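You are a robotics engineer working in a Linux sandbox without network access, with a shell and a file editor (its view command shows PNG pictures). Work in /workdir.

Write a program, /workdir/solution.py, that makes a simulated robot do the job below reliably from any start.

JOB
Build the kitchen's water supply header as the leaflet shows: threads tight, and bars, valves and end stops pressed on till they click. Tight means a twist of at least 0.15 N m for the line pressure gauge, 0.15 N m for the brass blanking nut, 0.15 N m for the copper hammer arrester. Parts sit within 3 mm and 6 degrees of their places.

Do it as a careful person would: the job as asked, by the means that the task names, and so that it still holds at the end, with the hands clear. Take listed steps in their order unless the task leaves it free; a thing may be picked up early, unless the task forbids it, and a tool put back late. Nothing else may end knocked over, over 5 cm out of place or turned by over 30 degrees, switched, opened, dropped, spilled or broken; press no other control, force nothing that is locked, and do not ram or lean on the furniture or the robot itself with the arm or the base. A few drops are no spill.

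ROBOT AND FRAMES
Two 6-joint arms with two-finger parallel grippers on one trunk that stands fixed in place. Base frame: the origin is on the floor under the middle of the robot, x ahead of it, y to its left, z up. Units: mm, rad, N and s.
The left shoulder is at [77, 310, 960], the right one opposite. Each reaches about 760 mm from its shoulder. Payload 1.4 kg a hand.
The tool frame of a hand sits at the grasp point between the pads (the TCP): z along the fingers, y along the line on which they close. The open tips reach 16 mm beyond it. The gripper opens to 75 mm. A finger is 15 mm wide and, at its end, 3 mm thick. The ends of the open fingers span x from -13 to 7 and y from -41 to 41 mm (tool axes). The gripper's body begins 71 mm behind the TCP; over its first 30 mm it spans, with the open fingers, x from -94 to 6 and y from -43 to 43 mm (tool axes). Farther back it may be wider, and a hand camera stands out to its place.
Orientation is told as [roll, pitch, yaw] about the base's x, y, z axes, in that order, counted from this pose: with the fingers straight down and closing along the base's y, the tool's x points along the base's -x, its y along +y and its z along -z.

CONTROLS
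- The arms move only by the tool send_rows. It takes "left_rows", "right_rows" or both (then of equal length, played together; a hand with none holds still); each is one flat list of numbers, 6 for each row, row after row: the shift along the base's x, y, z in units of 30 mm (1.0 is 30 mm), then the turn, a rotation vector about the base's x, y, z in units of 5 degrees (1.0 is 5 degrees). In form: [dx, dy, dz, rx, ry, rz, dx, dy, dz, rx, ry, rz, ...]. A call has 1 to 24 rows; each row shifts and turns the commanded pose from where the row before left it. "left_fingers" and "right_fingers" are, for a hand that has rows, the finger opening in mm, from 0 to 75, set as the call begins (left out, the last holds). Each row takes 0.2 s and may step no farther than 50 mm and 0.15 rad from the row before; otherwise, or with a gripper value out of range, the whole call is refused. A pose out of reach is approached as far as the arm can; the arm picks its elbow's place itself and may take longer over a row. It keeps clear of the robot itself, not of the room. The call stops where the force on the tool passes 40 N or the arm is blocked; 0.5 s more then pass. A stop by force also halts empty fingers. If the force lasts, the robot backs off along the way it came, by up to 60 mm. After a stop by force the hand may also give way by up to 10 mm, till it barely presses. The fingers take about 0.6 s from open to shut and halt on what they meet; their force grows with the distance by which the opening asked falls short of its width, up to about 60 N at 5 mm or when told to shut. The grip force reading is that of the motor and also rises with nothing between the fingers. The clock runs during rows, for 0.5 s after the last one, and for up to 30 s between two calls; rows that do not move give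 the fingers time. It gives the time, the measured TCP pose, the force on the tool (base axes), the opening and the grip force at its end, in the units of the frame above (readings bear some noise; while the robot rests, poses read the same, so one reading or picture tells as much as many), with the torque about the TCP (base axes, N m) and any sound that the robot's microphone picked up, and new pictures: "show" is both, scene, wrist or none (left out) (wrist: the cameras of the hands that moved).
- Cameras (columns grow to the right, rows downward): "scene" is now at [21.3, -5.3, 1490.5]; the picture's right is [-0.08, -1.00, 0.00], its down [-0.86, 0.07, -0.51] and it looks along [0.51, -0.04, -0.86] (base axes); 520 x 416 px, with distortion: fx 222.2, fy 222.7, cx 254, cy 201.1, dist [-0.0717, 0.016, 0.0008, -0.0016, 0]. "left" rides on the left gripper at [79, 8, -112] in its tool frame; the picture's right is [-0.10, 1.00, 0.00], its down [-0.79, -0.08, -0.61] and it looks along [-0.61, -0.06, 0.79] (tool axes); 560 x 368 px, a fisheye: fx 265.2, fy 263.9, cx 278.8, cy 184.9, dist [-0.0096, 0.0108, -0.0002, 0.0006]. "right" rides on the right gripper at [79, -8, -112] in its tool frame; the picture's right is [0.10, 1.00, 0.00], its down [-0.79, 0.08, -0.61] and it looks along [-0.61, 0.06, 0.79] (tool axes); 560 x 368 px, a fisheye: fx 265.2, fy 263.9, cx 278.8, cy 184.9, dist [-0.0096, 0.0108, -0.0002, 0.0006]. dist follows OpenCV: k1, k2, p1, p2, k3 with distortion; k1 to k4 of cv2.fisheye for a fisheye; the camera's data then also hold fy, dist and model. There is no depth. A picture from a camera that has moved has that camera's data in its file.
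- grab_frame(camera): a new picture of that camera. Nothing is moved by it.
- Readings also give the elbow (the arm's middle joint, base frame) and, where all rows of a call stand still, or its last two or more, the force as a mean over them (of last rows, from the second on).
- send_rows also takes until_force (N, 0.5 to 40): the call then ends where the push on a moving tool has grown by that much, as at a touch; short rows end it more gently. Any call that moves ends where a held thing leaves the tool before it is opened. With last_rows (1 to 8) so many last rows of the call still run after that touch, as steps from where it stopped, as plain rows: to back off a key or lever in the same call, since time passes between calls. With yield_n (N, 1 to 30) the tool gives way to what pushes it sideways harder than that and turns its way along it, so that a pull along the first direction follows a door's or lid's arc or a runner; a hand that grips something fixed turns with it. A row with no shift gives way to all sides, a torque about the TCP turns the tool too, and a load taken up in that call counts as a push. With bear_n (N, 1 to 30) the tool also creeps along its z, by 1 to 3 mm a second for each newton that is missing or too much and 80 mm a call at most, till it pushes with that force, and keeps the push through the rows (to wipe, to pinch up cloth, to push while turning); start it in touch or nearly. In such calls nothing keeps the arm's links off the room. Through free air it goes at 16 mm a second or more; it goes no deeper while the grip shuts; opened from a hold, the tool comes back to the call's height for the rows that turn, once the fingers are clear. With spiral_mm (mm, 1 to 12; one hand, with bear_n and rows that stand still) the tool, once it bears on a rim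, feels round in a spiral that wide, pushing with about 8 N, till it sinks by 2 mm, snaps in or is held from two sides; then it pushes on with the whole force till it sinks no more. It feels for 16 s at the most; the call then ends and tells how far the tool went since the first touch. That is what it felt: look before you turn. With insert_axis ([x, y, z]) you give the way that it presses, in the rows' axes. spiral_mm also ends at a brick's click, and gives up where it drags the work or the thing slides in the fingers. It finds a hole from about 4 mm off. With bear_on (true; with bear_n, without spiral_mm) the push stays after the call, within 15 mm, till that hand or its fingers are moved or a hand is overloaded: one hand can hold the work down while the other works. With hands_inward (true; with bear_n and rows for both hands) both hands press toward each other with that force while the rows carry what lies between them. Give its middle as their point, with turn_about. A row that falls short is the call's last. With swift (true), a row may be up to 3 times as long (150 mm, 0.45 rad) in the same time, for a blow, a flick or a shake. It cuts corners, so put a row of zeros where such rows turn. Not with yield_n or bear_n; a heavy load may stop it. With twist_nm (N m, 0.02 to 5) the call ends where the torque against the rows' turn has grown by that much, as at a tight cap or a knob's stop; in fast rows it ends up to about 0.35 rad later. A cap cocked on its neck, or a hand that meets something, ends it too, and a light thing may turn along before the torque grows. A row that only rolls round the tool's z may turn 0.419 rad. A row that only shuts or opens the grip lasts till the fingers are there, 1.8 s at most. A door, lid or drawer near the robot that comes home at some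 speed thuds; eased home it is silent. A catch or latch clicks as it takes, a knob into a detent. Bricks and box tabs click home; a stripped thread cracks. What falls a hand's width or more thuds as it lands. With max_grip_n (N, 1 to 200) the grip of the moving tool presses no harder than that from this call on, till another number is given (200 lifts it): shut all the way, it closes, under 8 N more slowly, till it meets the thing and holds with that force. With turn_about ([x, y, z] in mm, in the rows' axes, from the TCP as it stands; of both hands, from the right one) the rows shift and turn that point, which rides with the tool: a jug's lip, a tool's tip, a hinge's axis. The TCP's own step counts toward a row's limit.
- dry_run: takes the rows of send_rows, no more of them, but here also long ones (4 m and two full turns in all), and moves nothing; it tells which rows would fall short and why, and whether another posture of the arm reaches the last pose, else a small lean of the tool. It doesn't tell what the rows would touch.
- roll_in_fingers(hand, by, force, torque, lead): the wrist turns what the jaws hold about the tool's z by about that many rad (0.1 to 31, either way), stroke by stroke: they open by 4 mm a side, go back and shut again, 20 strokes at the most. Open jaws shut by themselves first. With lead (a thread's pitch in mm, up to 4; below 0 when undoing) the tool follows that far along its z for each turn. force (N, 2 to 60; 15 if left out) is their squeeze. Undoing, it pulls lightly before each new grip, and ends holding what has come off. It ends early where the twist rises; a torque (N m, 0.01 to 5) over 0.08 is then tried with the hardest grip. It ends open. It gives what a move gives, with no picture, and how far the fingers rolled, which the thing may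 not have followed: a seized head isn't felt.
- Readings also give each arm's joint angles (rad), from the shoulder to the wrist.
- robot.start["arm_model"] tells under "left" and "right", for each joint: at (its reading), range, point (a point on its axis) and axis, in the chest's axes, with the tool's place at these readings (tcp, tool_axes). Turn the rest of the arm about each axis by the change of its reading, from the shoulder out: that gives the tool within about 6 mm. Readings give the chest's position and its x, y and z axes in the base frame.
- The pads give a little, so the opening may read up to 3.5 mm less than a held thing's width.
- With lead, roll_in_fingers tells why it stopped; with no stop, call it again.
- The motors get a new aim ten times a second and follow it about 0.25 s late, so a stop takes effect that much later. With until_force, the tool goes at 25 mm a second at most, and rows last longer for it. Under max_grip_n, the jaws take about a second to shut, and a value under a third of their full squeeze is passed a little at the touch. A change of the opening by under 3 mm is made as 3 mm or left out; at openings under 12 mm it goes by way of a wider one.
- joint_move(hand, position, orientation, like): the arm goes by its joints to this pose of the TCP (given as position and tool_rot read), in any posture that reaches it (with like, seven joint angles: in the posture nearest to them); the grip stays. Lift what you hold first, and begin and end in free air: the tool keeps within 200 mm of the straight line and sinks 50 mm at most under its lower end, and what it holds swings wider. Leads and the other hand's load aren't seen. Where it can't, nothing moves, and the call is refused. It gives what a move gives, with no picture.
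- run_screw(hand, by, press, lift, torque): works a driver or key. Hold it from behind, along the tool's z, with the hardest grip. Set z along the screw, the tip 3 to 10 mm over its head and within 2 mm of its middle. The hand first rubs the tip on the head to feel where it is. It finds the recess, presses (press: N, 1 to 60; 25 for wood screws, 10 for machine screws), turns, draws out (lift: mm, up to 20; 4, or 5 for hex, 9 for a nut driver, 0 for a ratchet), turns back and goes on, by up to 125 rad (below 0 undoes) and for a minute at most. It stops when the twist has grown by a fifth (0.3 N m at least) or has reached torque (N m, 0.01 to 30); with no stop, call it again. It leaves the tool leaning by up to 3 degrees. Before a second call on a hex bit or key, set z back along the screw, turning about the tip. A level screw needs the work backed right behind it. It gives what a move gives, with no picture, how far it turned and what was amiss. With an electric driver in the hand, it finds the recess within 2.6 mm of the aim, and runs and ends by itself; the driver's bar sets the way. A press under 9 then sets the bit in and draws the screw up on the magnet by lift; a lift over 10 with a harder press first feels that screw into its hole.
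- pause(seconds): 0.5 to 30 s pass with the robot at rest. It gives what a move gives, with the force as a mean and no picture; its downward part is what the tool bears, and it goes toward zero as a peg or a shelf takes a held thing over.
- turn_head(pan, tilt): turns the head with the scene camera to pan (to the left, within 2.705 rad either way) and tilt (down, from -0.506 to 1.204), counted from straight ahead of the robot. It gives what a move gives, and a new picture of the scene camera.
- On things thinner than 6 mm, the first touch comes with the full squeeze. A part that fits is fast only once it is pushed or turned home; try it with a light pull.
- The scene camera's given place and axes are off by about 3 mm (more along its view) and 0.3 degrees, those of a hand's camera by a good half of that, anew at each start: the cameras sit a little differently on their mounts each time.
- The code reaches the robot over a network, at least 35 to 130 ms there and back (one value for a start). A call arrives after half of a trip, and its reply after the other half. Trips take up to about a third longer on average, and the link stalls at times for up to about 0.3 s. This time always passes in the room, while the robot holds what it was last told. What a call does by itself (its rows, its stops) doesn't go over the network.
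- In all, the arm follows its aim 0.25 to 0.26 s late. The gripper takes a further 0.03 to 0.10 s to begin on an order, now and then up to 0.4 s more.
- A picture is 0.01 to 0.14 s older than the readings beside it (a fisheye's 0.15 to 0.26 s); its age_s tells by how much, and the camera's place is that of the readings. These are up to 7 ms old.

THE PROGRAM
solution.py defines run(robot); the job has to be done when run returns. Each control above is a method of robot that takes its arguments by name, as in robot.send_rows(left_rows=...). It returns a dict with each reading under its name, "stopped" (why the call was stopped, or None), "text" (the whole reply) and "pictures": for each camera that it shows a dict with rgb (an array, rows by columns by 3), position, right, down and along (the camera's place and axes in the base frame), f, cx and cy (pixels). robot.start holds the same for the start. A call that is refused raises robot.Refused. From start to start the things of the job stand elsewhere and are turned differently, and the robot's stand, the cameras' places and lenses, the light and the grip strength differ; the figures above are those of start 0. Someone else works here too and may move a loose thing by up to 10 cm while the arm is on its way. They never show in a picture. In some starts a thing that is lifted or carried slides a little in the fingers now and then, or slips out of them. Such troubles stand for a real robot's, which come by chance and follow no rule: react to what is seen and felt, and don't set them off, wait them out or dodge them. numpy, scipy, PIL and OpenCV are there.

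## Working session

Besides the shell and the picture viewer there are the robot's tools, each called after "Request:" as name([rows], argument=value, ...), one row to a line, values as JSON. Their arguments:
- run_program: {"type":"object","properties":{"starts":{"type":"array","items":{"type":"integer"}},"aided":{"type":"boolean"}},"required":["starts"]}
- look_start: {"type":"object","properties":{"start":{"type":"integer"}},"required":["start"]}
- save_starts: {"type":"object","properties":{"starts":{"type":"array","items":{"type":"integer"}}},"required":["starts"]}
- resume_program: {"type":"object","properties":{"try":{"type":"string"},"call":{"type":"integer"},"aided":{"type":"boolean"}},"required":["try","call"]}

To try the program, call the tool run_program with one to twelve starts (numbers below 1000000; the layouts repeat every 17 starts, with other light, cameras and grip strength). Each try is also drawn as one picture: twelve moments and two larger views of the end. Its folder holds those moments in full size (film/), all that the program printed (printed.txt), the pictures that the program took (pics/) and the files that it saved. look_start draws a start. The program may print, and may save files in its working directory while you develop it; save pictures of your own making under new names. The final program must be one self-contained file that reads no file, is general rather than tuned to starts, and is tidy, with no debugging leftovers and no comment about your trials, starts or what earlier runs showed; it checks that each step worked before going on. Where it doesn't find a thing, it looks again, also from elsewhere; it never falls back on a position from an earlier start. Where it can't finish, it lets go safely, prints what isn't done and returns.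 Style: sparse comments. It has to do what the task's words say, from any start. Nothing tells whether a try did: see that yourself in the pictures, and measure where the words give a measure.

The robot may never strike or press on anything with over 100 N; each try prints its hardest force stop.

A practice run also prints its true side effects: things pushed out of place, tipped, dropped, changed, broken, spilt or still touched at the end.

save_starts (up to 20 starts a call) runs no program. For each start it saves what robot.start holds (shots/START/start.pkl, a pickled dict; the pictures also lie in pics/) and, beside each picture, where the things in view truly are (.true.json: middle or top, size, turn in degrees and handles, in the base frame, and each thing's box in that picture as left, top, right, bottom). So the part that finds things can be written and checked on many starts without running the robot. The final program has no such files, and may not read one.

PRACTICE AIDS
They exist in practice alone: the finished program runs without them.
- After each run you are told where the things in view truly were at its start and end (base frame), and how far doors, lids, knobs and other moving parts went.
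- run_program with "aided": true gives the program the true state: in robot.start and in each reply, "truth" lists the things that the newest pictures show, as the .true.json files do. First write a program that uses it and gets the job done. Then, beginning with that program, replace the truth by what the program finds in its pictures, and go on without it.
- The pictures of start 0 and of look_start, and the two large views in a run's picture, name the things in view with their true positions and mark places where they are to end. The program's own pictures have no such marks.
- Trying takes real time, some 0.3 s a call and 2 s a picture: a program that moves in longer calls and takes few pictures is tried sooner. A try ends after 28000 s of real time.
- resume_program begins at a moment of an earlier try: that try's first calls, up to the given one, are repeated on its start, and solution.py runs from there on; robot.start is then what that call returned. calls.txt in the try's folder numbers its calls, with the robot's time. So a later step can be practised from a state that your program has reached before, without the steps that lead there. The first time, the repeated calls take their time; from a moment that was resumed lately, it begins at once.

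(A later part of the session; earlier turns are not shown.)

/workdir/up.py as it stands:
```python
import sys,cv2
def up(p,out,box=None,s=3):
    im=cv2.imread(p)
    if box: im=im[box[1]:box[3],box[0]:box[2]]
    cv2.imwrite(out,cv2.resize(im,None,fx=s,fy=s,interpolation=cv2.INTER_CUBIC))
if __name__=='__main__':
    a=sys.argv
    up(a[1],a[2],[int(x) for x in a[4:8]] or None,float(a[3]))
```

View /workdir/v/m0.png

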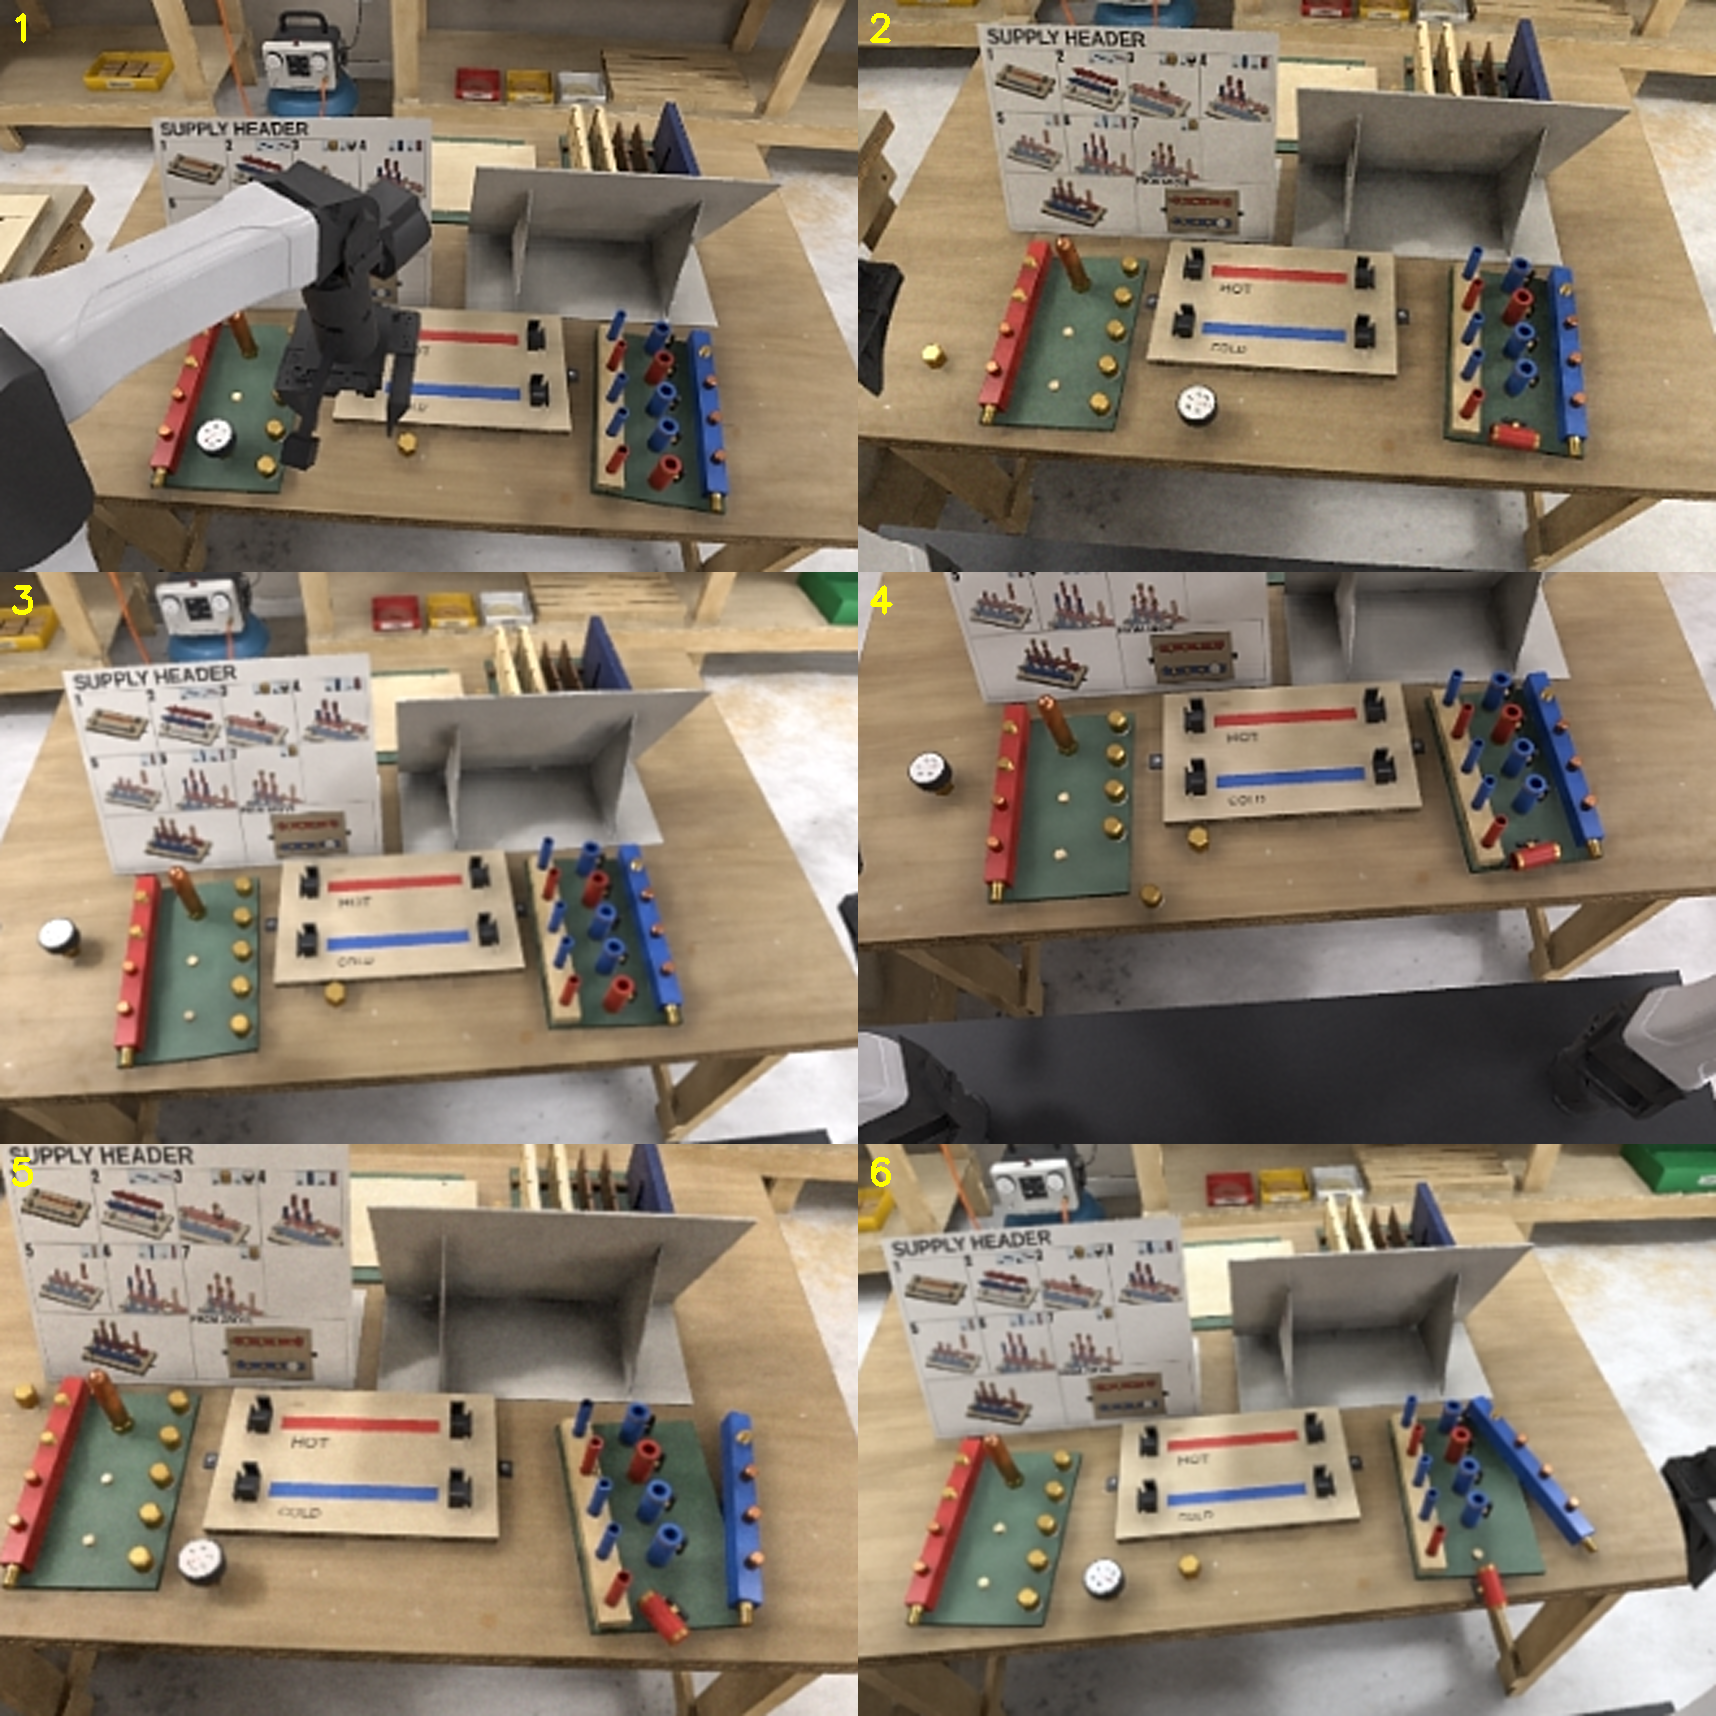

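View /workdir/v/m1.png

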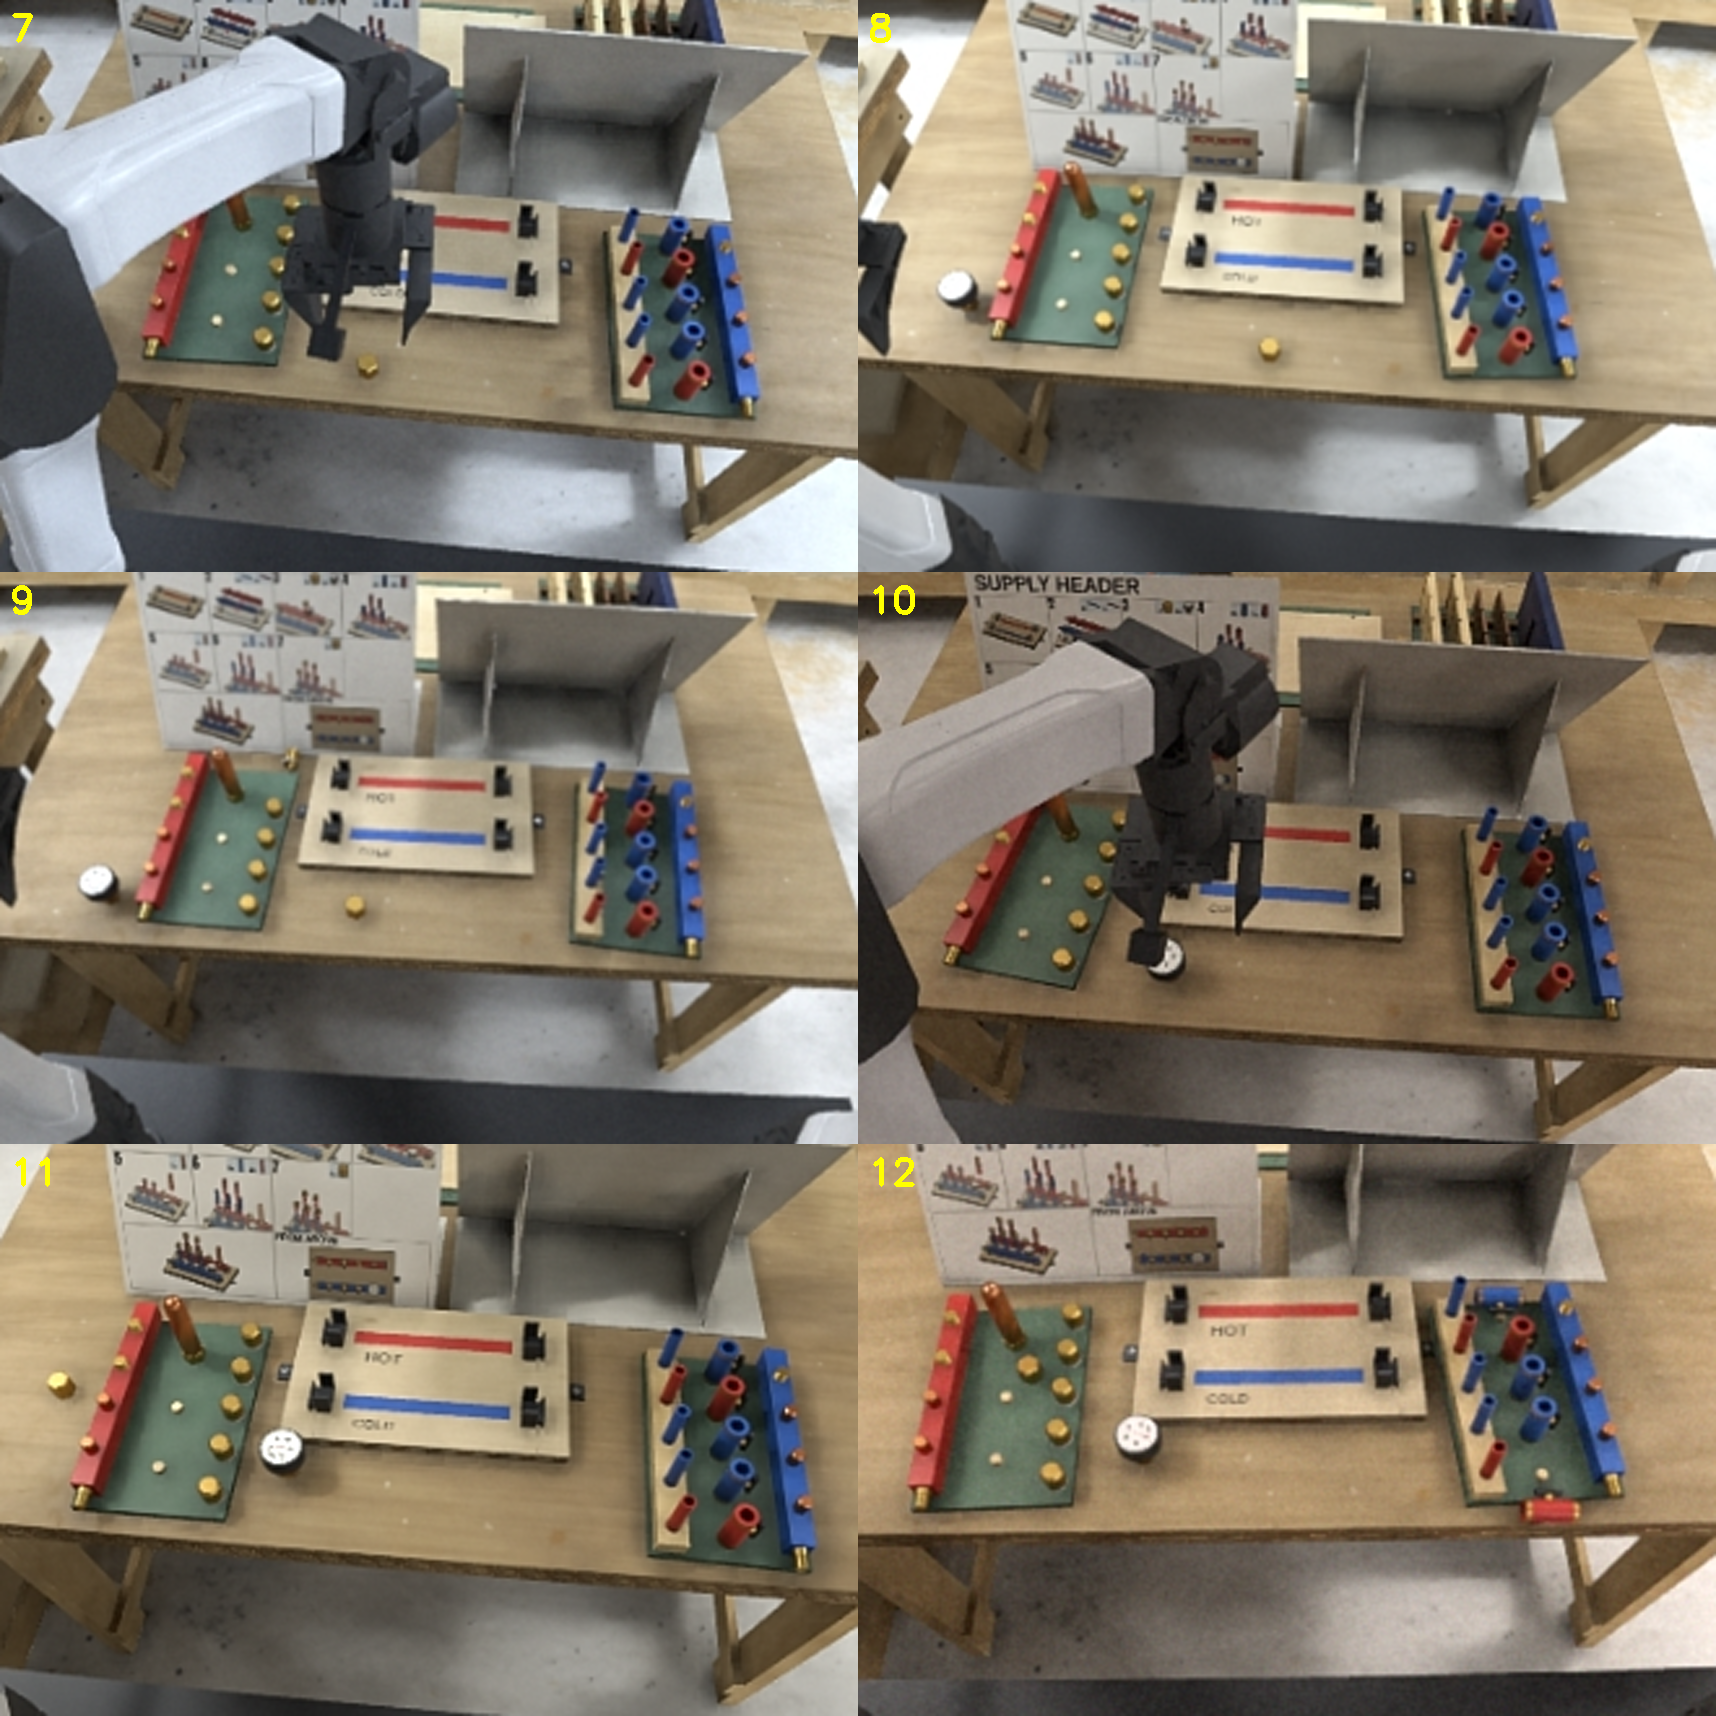

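View /workdir/v/m2.png

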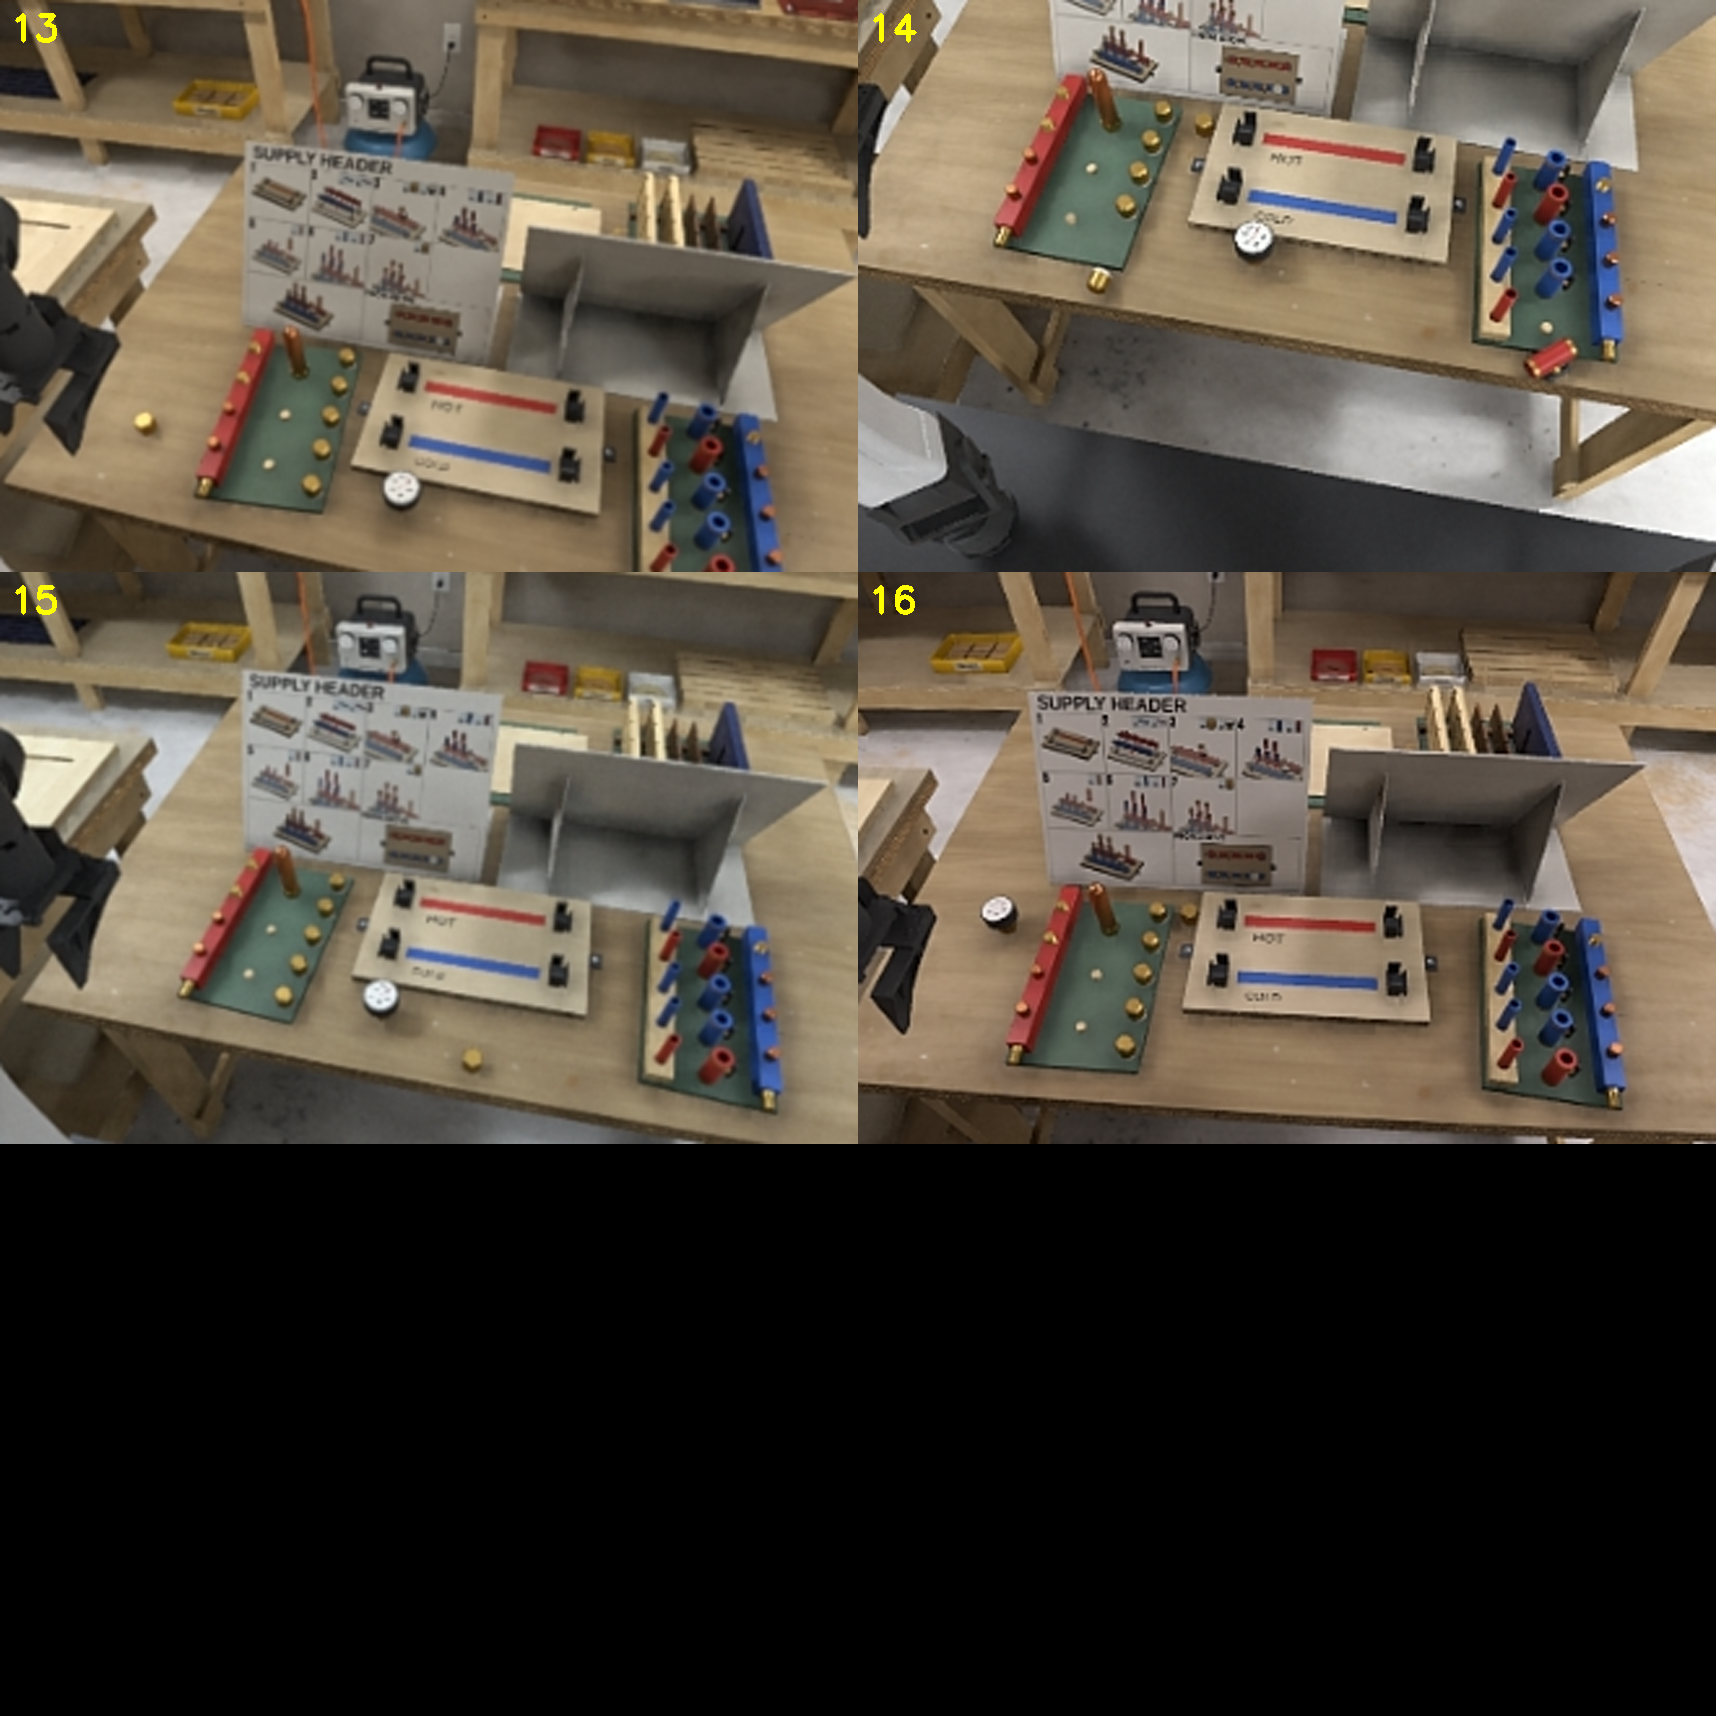

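```bash
cd /workdir; python3 - <<'E'
import json,pickle
for s in range(17):
    d=json.load(open(f'/workdir/shots/{s}/pics/000_scene.true.json'))
    st=pickle.load(open(f'shots/{s}/start.pkl','rb'))
    print(s,len(d['things']),st['left_position'],st['left_tool_rot'],st['right_position'],st['chest position'])
    for t in sorted(d['things'],key=lambda t:t['name']):
        if t['tilt'] or 'bar' in t['name'] or not any(k in t['name'] for k in('valve','pipe','stop')): print('     ',t['name'],t['centre'],t['yaw'],t['tilt'],t['foot_top_z'])
E
cat > solution.py <<'E'
import numpy as np, os, sys
from scipy.spatial.transform import Rotation as Rot
def show(r):
    print(r['text'])
def go(robot,h,r,p,rpy,fingers=None):
    p0=np.array(r[h+'_position']); R0=Rot.from_euler('xyz',r[h+'_tool_rot']); R1=Rot.from_euler('xyz',rpy)
    d=np.array(p)-p0; w=(R1*R0.inv()).as_rotvec()
    n=int(max(np.linalg.norm(d)/30,np.linalg.norm(w)/0.1))+1
    row=list(d/n/30)+list(w/n/np.radians(5))
    r=robot.send_rows(**{h+'_rows':row*n+[0]*6})
    print('want',p,rpy,'got',r[h+'_position'],r[h+'_tool_rot'],r['stopped'])
    return r
def run(robot):
    print(os.getcwd(), os.listdir('.'), os.path.exists('/workdir/up.py'), sys.version, os.cpu_count())
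    r=robot.start
    print([m for m in dir(robot) if not m.startswith('_')])
    r=go(robot,'left',r,[400,300,1000],[0,0,0]); show(r); print(r.keys())
    robot.grab_frame(camera='left')
    r=go(robot,'left',r,[550,260,1000],[0,-0.5,0]); 
    r2=robot.grab_frame(camera='left'); show(r2); print(r2.keys())
    r=go(robot,'left',r,[630,260,980],[0,-0.6,0]); robot.grab_frame(camera='left')
    r=go(robot,'left',r,[630,150,980],[0,-0.6,0]); robot.grab_frame(camera='left')
    r=go(robot,'left',r,[630,150,900],[0,-0.6,0]); robot.grab_frame(camera='left')
    r=go(robot,'left',r,[630,280,900],[0,-0.6,0]); robot.grab_frame(camera='left')
    r=go(robot,'left',r,[450,280,1000],[0,0,0]); robot.grab_frame(camera='left')
E
```

```text
0 16 [269.8, 447.8, 973.0] [0.017, 0.007, 0.0] [250.0, -477.2, 972.4] [-0.1, -0.1, 959.9]
      blue header bar [477.0, -364.0, 773.0] -1.0 0 [750.0, 796.0]
      red header bar [461.0, 421.0, 773.0] 6.0 0 [750.0, 796.0]
      red push-fit valve [319.0, -287.0, 755.0] -164.0 102 [729.0, 781.0]
1 16 [312.7, 109.2, 973.8] [0.004, 0.014, -0.003] [246.9, -484.9, 973.0] [-0.0, 0.1, 959.9]
      blue header bar [467.0, -368.0, 773.0] -7.0 0 [750.0, 796.0]
      red header bar [456.0, 388.0, 773.0] 1.0 0 [750.0, 796.0]
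2 16 [269.9, 457.1, 973.0] [0.021, 0.003, 0.002] [251.3, -471.7, 973.3] [0.1, -0.1, 960.1]
      blue header bar [474.0, -353.0, 773.0] -5.0 0 [750.0, 796.0]
      red header bar [467.0, 409.0, 773.0] 1.0 0 [750.0, 796.0]
      red push-fit valve [356.0, -267.0, 763.0] 171.0 90 [749.0, 778.0]
3 16 [274.8, 441.0, 971.5] [0.018, 0.007, 0.0] [244.5, -483.9, 972.9] [-0.0, 0.1, 959.9]
      blue header bar [479.0, -355.0, 773.0] -2.0 0 [750.0, 796.0]
      red header bar [470.0, 356.0, 773.0] 4.0 0 [750.0, 796.0]
4 16 [288.8, 416.6, 969.9] [0.016, 0.012, 0.0] [223.3, -502.8, 1013.9] [-0.1, -0.0, 960.0]
      blue header bar [487.0, -424.0, 773.0] 3.0 0 [750.0, 796.0]
      red header bar [479.0, 325.0, 773.0] 0.0 0 [750.0, 796.0]
      red push-fit valve [354.0, -351.0, 763.0] -177.0 90 [750.0, 776.0]
5 16 [253.5, 476.6, 972.7] [0.013, 0.011, 0.002] [270.8, -452.1, 972.6] [-0.2, -0.1, 959.9]
      blue header bar [474.0, -358.0, 770.0] -10.0 9 [740.0, 801.0]
      red header bar [494.0, 473.0, 773.0] 2.0 0 [750.0, 796.0]
      red push-fit valve [341.0, -249.0, 763.0] 163.0 90 [750.0, 776.0]
6 16 [278.2, 443.7, 973.0] [0.01, 0.003, 0.002] [245.1, -486.2, 973.8] [0.2, -0.0, 960.0]
      blue header bar [531.0, -436.0, 771.0] 19.0 8 [739.0, 803.0]
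      red header bar [524.0, 406.0, 773.0] -6.0 0 [750.0, 796.0]
      red push-fit valve [357.0, -318.0, 754.0] 144.0 71 [727.0, 780.0]
7 16 [321.9, 93.3, 974.7] [-0.002, -0.011, -0.004] [252.6, -472.2, 973.0] [-0.1, -0.1, 960.1]
      blue header bar [515.0, -350.0, 773.0] 1.0 0 [750.0, 796.0]
      red header bar [523.0, 405.0, 773.0] 2.0 0 [750.0, 796.0]
8 16 [262.9, 464.9, 972.9] [0.021, 0.005, 0.0] [261.7, -466.0, 1012.0] [0.1, 0.2, 959.9]
      blue header bar [528.0, -323.0, 773.0] 4.0 0 [750.0, 796.0]
      red header bar [529.0, 425.0, 773.0] 0.0 0 [750.0, 796.0]
9 16 [268.0, 459.5, 1016.0] [0.01, -0.002, 0.0] [258.4, -468.8, 972.8] [0.0, 0.0, 960.0]
      blue header bar [508.0, -340.0, 773.0] -5.0 0 [750.0, 796.0]
      brass end stop [687.0, 263.0, 752.0] 94.0 88 [736.0, 768.0]
      red header bar [522.0, 412.0, 773.0] -2.0 0 [750.0, 796.0]
10 16 [316.7, 110.8, 973.4] [0.005, -0.005, 0.0] [254.2, -473.6, 1023.0] [-0.0, 0.1, 959.9]
      blue header bar [481.0, -371.0, 773.0] 0.0 0 [750.0, 796.0]
      red header bar [495.0, 431.0, 773.0] -7.0 0 [750.0, 796.0]
11 16 [272.7, 452.5, 973.5] [0.005, -0.007, 0.003] [251.0, -473.8, 970.2] [-0.1, 0.0, 960.0]
      blue header bar [506.0, -372.0, 773.0] -2.0 0 [750.0, 796.0]
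      red header bar [513.0, 422.0, 773.0] 0.0 0 [750.0, 796.0]
12 16 [275.4, 449.2, 973.3] [0.007, -0.002, 0.0] [250.0, -479.3, 972.9] [-0.1, 0.0, 960.0]
      blue header bar [519.0, -357.0, 773.0] 3.0 0 [750.0, 796.0]
      blue push-fit valve [647.0, -278.0, 763.0] -1.0 90 [750.0, 777.0]
      red header bar [514.0, 393.0, 773.0] 1.0 0 [750.0, 796.0]
      red push-fit valve [367.0, -293.0, 754.0] 177.0 90 [737.0, 772.0]
13 16 [266.6, 458.0, 999.5] [0.016, -0.014, 0.005] [259.5, -468.5, 973.2] [-0.0, 0.0, 960.0]
      blue header bar [481.0, -328.0, 773.0] 1.0 0 [750.0, 796.0]
      red header bar [483.0, 411.0, 773.0] 6.0 0 [750.0, 796.0]
14 16 [261.2, 467.9, 1015.6] [0.016, 0.0, 0.002] [264.1, -461.8, 973.4] [0.2, -0.1, 960.0]
      blue header bar [528.0, -319.0, 773.0] 2.0 0 [750.0, 796.0]
      brass end stop [377.0, 310.0, 752.0] 84.0 88 [736.0, 768.0]
      red header bar [546.0, 444.0, 773.0] -2.0 0 [750.0, 796.0]
      red push-fit valve [369.0, -259.0, 755.0] -165.0 103 [729.0, 781.0]
15 16 [267.1, 459.8, 1014.3] [0.019, 0.007, -0.002] [257.0, -471.8, 973.3] [0.0, -0.0, 960.0]
      blue header bar [531.0, -363.0, 773.0] -4.0 0 [750.0, 796.0]
      red header bar [542.0, 437.0, 773.0] -3.0 0 [750.0, 796.0]
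16 16 [282.8, 435.9, 972.3] [0.021, 0.009, 0.002] [236.4, -492.4, 973.1] [0.0, 0.0, 960.0]
      blue header bar [465.0, -408.0, 773.0] -7.0 0 [750.0, 796.0]
      red header bar [479.0, 375.0, 773.0] 0.0 0 [750.0, 796.0]
```

Request:
run_program(starts=[0], aided=true)

```text
start 0: the program ran to its end; ended at 13 s after 14 calls; force stops 0; side effects: none; picture: runs/002_start0/film.png
truly, at the start (base frame, mm): red test pipe middle [367.0, -225.0, 787.0], turned -91.0 degrees; red test pipe middle [535.0, -227.0, 787.0], turned -91.0 degrees; blue test pipe middle [423.0, -226.0, 787.0], turned -91.0 degrees; blue test pipe middle [591.0, -228.0, 787.0], turned -91.0 degrees; blue test pipe middle [479.0, -226.0, 787.0], turned -91.0 degrees; red header bar middle [461.0, 421.0, 773.0], turned 6.0 degrees; red push-fit valve middle [319.0, -287.0, 755.0], turned -164.0 degrees; brass end stop middle [365.0, 268.0, 763.0], turned -84.0 degrees; red push-fit valve middle [535.0, -299.0, 779.0], turned -1.0 degrees; brass end stop middle [532.0, 285.0, 763.0], turned -84.0 degrees; blue header bar middle [477.0, -364.0, 773.0], turned -1.0 degrees; blue push-fit valve middle [423.0, -298.0, 779.0], turned -1.0 degrees; brass end stop middle [420.0, 274.0, 763.0], turned -84.0 degrees; blue push-fit valve middle [591.0, -300.0, 779.0], turned -1.0 degrees; brass end stop middle [588.0, 290.0, 763.0], turned -84.0 degrees; blue push-fit valve middle [479.0, -298.0, 779.0], turned -1.0 degrees
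truly, at the end (base frame, mm): red test pipe middle [367.0, -225.0, 787.0], turned -91.0 degrees; red test pipe middle [535.0, -227.0, 787.0], turned -91.0 degrees; blue test pipe middle [423.0, -226.0, 787.0], turned -91.0 degrees; blue test pipe middle [591.0, -228.0, 787.0], turned -91.0 degrees; blue test pipe middle [479.0, -226.0, 787.0], turned -91.0 degrees; red header bar middle [461.0, 421.0, 773.0], turned 6.0 degrees; red push-fit valve middle [319.0, -287.0, 755.0], turned -164.0 degrees; brass end stop middle [365.0, 268.0, 763.0], turned -84.0 degrees; red push-fit valve middle [535.0, -299.0, 779.0], turned -1.0 degrees; brass end stop middle [532.0, 285.0, 763.0], turned -84.0 degrees; blue header bar middle [477.0, -364.0, 773.0], turned -1.0 degrees; blue push-fit valve middle [423.0, -298.0, 779.0], turned -1.0 degrees; brass end stop middle [420.0, 274.0, 763.0], turned -84.0 degrees; blue push-fit valve middle [591.0, -300.0, 779.0], turned -1.0 degrees; brass end stop middle [588.0, 290.0, 763.0], turned -84.0 degrees; blue push-fit valve middle [479.0, -298.0, 779.0], turned -1.0 degrees
/workdir/runs/002_start0 ['.link', 'solution.py', 'printed.txt', 'pics'] True 3.13.15 (main, Aug  5 2026, 12:25:43) [GCC 15.3.0] 2
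['Refused', 'start']
want [400, 300, 1000] [0, 0, 0] got [401.0, 301.3, 1001.0] [0.004, -0.009, -0.001] None
time: 2.2
left_position: [401.0, 301.3, 1001.0]
left_tool_rot: [0.004, -0.009, -0.001]
left_wrist_force: [-2.1, 0.5, -1.6]
left_ft_torque: [0.01, -0.05, -0.06]
left_finger_gap: 75.0
left_finger_force: 0.1
left_joint angles: [-0.002, 0.449, 0.0, 1.187, 1.497, 1.574, -0.003]
left_elbow: [195.1, 300.0, 1197.9]
right_position: [250.1, -477.3, 972.4]
right_tool_rot: [-0.016, 0.002, -0.003]
right_wrist_force: [0.3, 0.3, -0.5]
right_ft_torque: [0.01, -0.02, -0.01]
right_finger_gap: 75.0
right_finger_force: 0.1
right_joint angles: [-0.641, 0.075, 0.0, 1.777, 1.281, 1.585, -0.637]
right_elbow: [92.0, -324.0, 1223.0]
left joints allow a turn about the tool's z of: [2.094, -2.094]
chest position: [-0.1, -0.1, 959.9]
chest axes: [[1.0, 0.0, 0.0], [0.0, 1.0, 0.0], [0.0, 0.0, 1.0]]
head pan, tilt: [-0.079, 1.033]
dict_keys(['stopped', 'text', 'time', 'left_position', 'left_tool_rot', 'left_wrist_force', 'left_ft_torque', 'left_finger_gap', 'left_finger_force', 'left_joint angles', 'left_elbow', 'right_position', 'right_tool_rot', 'right_wrist_force', 'right_ft_torque', 'right_finger_gap', 'right_finger_force', 'right_joint angles', 'right_elbow', "left joints allow a turn about the tool's z of", 'chest position', 'chest axes', 'head pan, tilt', 'truth', 'pictures'])
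want [550, 260, 1000] [0, -0.5, 0] got [546.2, 258.7, 1001.0] [-0.007, -0.491, 0.002] None
taken
dict_keys(['stopped', 'text', 'taken', 'truth', 'pictures'])
want [630, 260, 980] [0, -0.6, 0] got [631.0, 260.5, 971.5] [0.0, -0.585, 0.0] None
want [630, 150, 980] [0, -0.6, 0] got [630.7, 222.3, 983.5] [-0.003, -0.614, -0.002] None
want [630, 150, 900] [0, -0.6, 0] got [628.2, 151.1, 897.9] [-0.002, -0.594, 0.0] None
want [630, 280, 900] [0, -0.6, 0] got [629.6, 280.3, 892.7] [0.011, -0.581, 0.003] None
want [450, 280, 1000] [0, 0, 0] got [480.1, 280.5, 985.1] [0.002, -0.11, -0.002] None
```

```bash
cd /workdir/runs/002_start0; ls -la . pics; cat calls.txt | cut -c1-400
```

```text
.:
total 1100
drwxr-xr-x 4 agent agent    4096 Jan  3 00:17 .
drwxr-xr-x 3 agent agent    4096 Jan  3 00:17 ..
-rw-r--r-- 1 agent agent     268 Jan  1  1970 calls.txt
drwxr-xr-x 2 agent agent    4096 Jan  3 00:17 film
-rw-r--r-- 1 agent agent 1094311 Jan  1  1970 film.png
drwxr-xr-x 2 agent agent    4096 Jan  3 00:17 pics
-rw-r--r-- 1 agent agent    2106 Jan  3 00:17 printed.txt
-rw-r--r-- 1 agent agent    1394 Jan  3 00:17 solution.py

pics:
total 3140
drwxr-xr-x 2 agent agent   4096 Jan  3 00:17 .
drwxr-xr-x 4 agent agent   4096 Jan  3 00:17 ..
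-rw-r--r-- 1 agent agent    273 Jan  1  1970 000_left.json
-rw-r--r-- 1 agent agent 305711 Jan  1  1970 000_left.png
-rw-r--r-- 1 agent agent    274 Jan  1  1970 000_right.json
-rw-r--r-- 1 agent agent 323811 Jan  1  1970 000_right.png
-rw-r--r-- 1 agent agent    271 Jan  1  1970 000_scene.json
-rw-r--r-- 1 agent agent 318693 Jan  1  1970 000_scene.png
-rw-r--r-- 1 agent agent    273 Jan  1  1970 002_left.json
-rw-r--r-- 1 agent agent 315132 Jan  1  1970 002_left.png
-rw-r--r-- 1 agent agent    271 Jan  1  1970 004_left.json
-rw-r--r-- 1 agent agent 317403 Jan  1  1970 004_left.png
-rw-r--r-- 1 agent agent    274 Jan  1  1970 007_left.json
-rw-r--r-- 1 agent agent 320233 Jan  1  1970 007_left.png
-rw-r--r-- 1 agent agent    273 Jan  1  1970 009_left.json
-rw-r--r-- 1 agent agent 314506 Jan  1  1970 009_left.png
-rw-r--r-- 1 agent agent    271 Jan  1  1970 011_left.json
-rw-r--r-- 1 agent agent 302955 Jan  1  1970 011_left.png
-rw-r--r-- 1 agent agent    271 Jan  1  1970 013_left.json
-rw-r--r-- 1 agent agent 313056 Jan  1  1970 013_left.png
-rw-r--r-- 1 agent agent    272 Jan  1  1970 016_left.json
-rw-r--r-- 1 agent agent 316595 Jan  1  1970 016_left.png
1 2.2 s send_rows
2 2.4 s grab_frame
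3 4.4 s send_rows
4 4.5 s grab_frame
5 6.0 s send_rows
6 6.1 s grab_frame
7 7.2 s send_rows
8 7.3 s grab_frame
9 8.9 s send_rows
10 9.1 s grab_frame
11 10.9 s send_rows
12 11.1 s grab_frame
13 13.1 s send_rows
14 13.3 s grab_frame
```

```bash
cd /workdir; python3 - <<'E'
import cv2,numpy as np
ims=[cv2.imread(f'runs/002_start0/pics/{n:03d}_left.png')[::-1,::-1] for n in (2,4,7,9,11,13)]
cv2.imwrite('v/a.png',np.vstack([np.hstack(ims[:3]),np.hstack(ims[3:])]))
E
```

```text
(no output)
```

View /workdir/v/a.png

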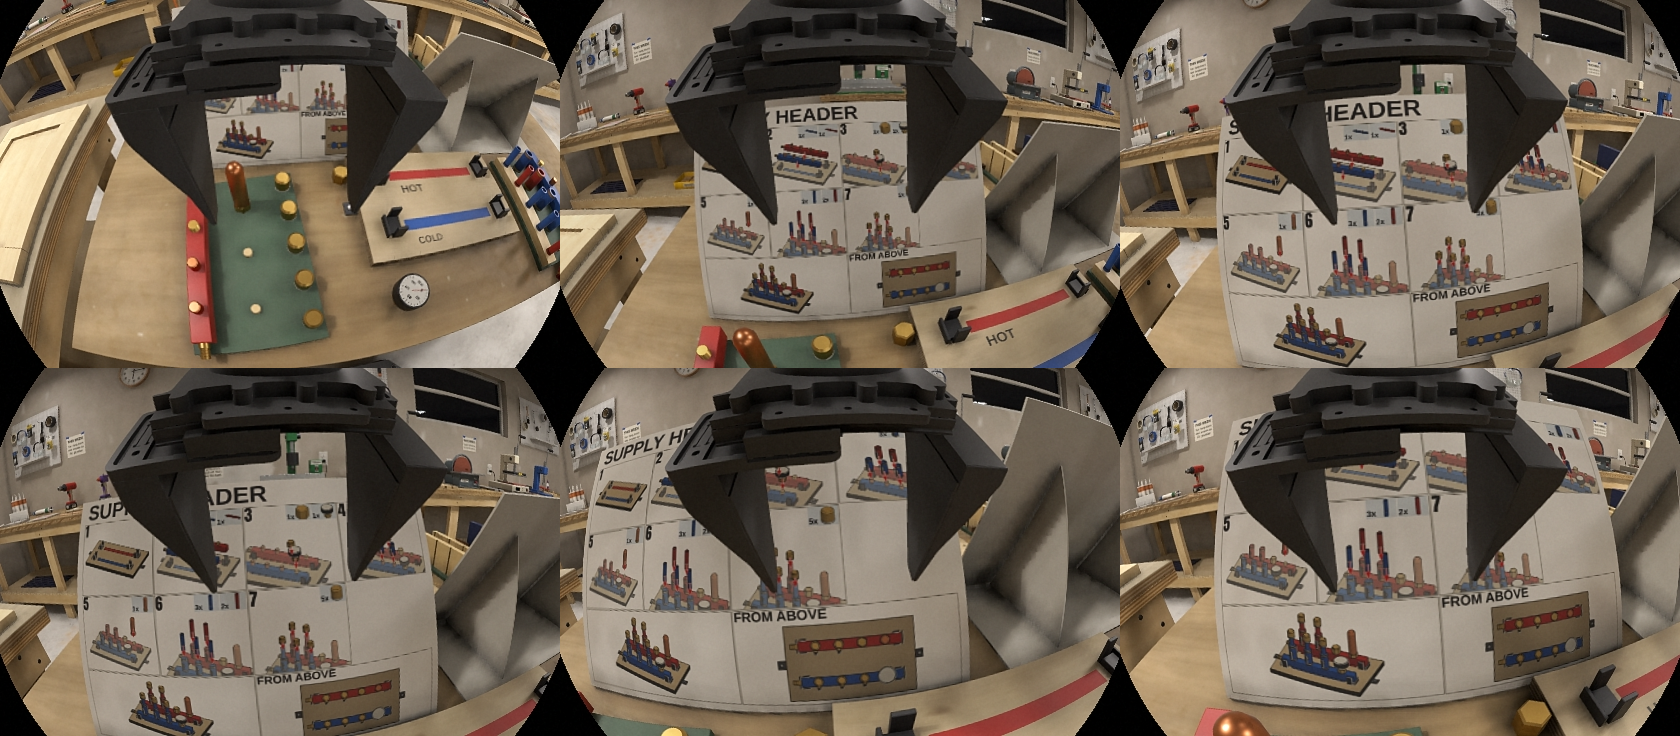

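```bash
cd /workdir; python3 - <<'E'
import cv2,numpy as np
def g(n,b,s):
    im=cv2.imread(f'runs/002_start0/pics/{n:03d}_left.png')[::-1,::-1]
    return cv2.resize(im[b[1]:b[3],b[0]:b[2]],None,fx=s,fy=s,interpolation=cv2.INTER_LANCZOS4)
a=g(11,(20,60,400,345),4)
cv2.imwrite('v/a.png',a)
E
```

```text
(no output)
```

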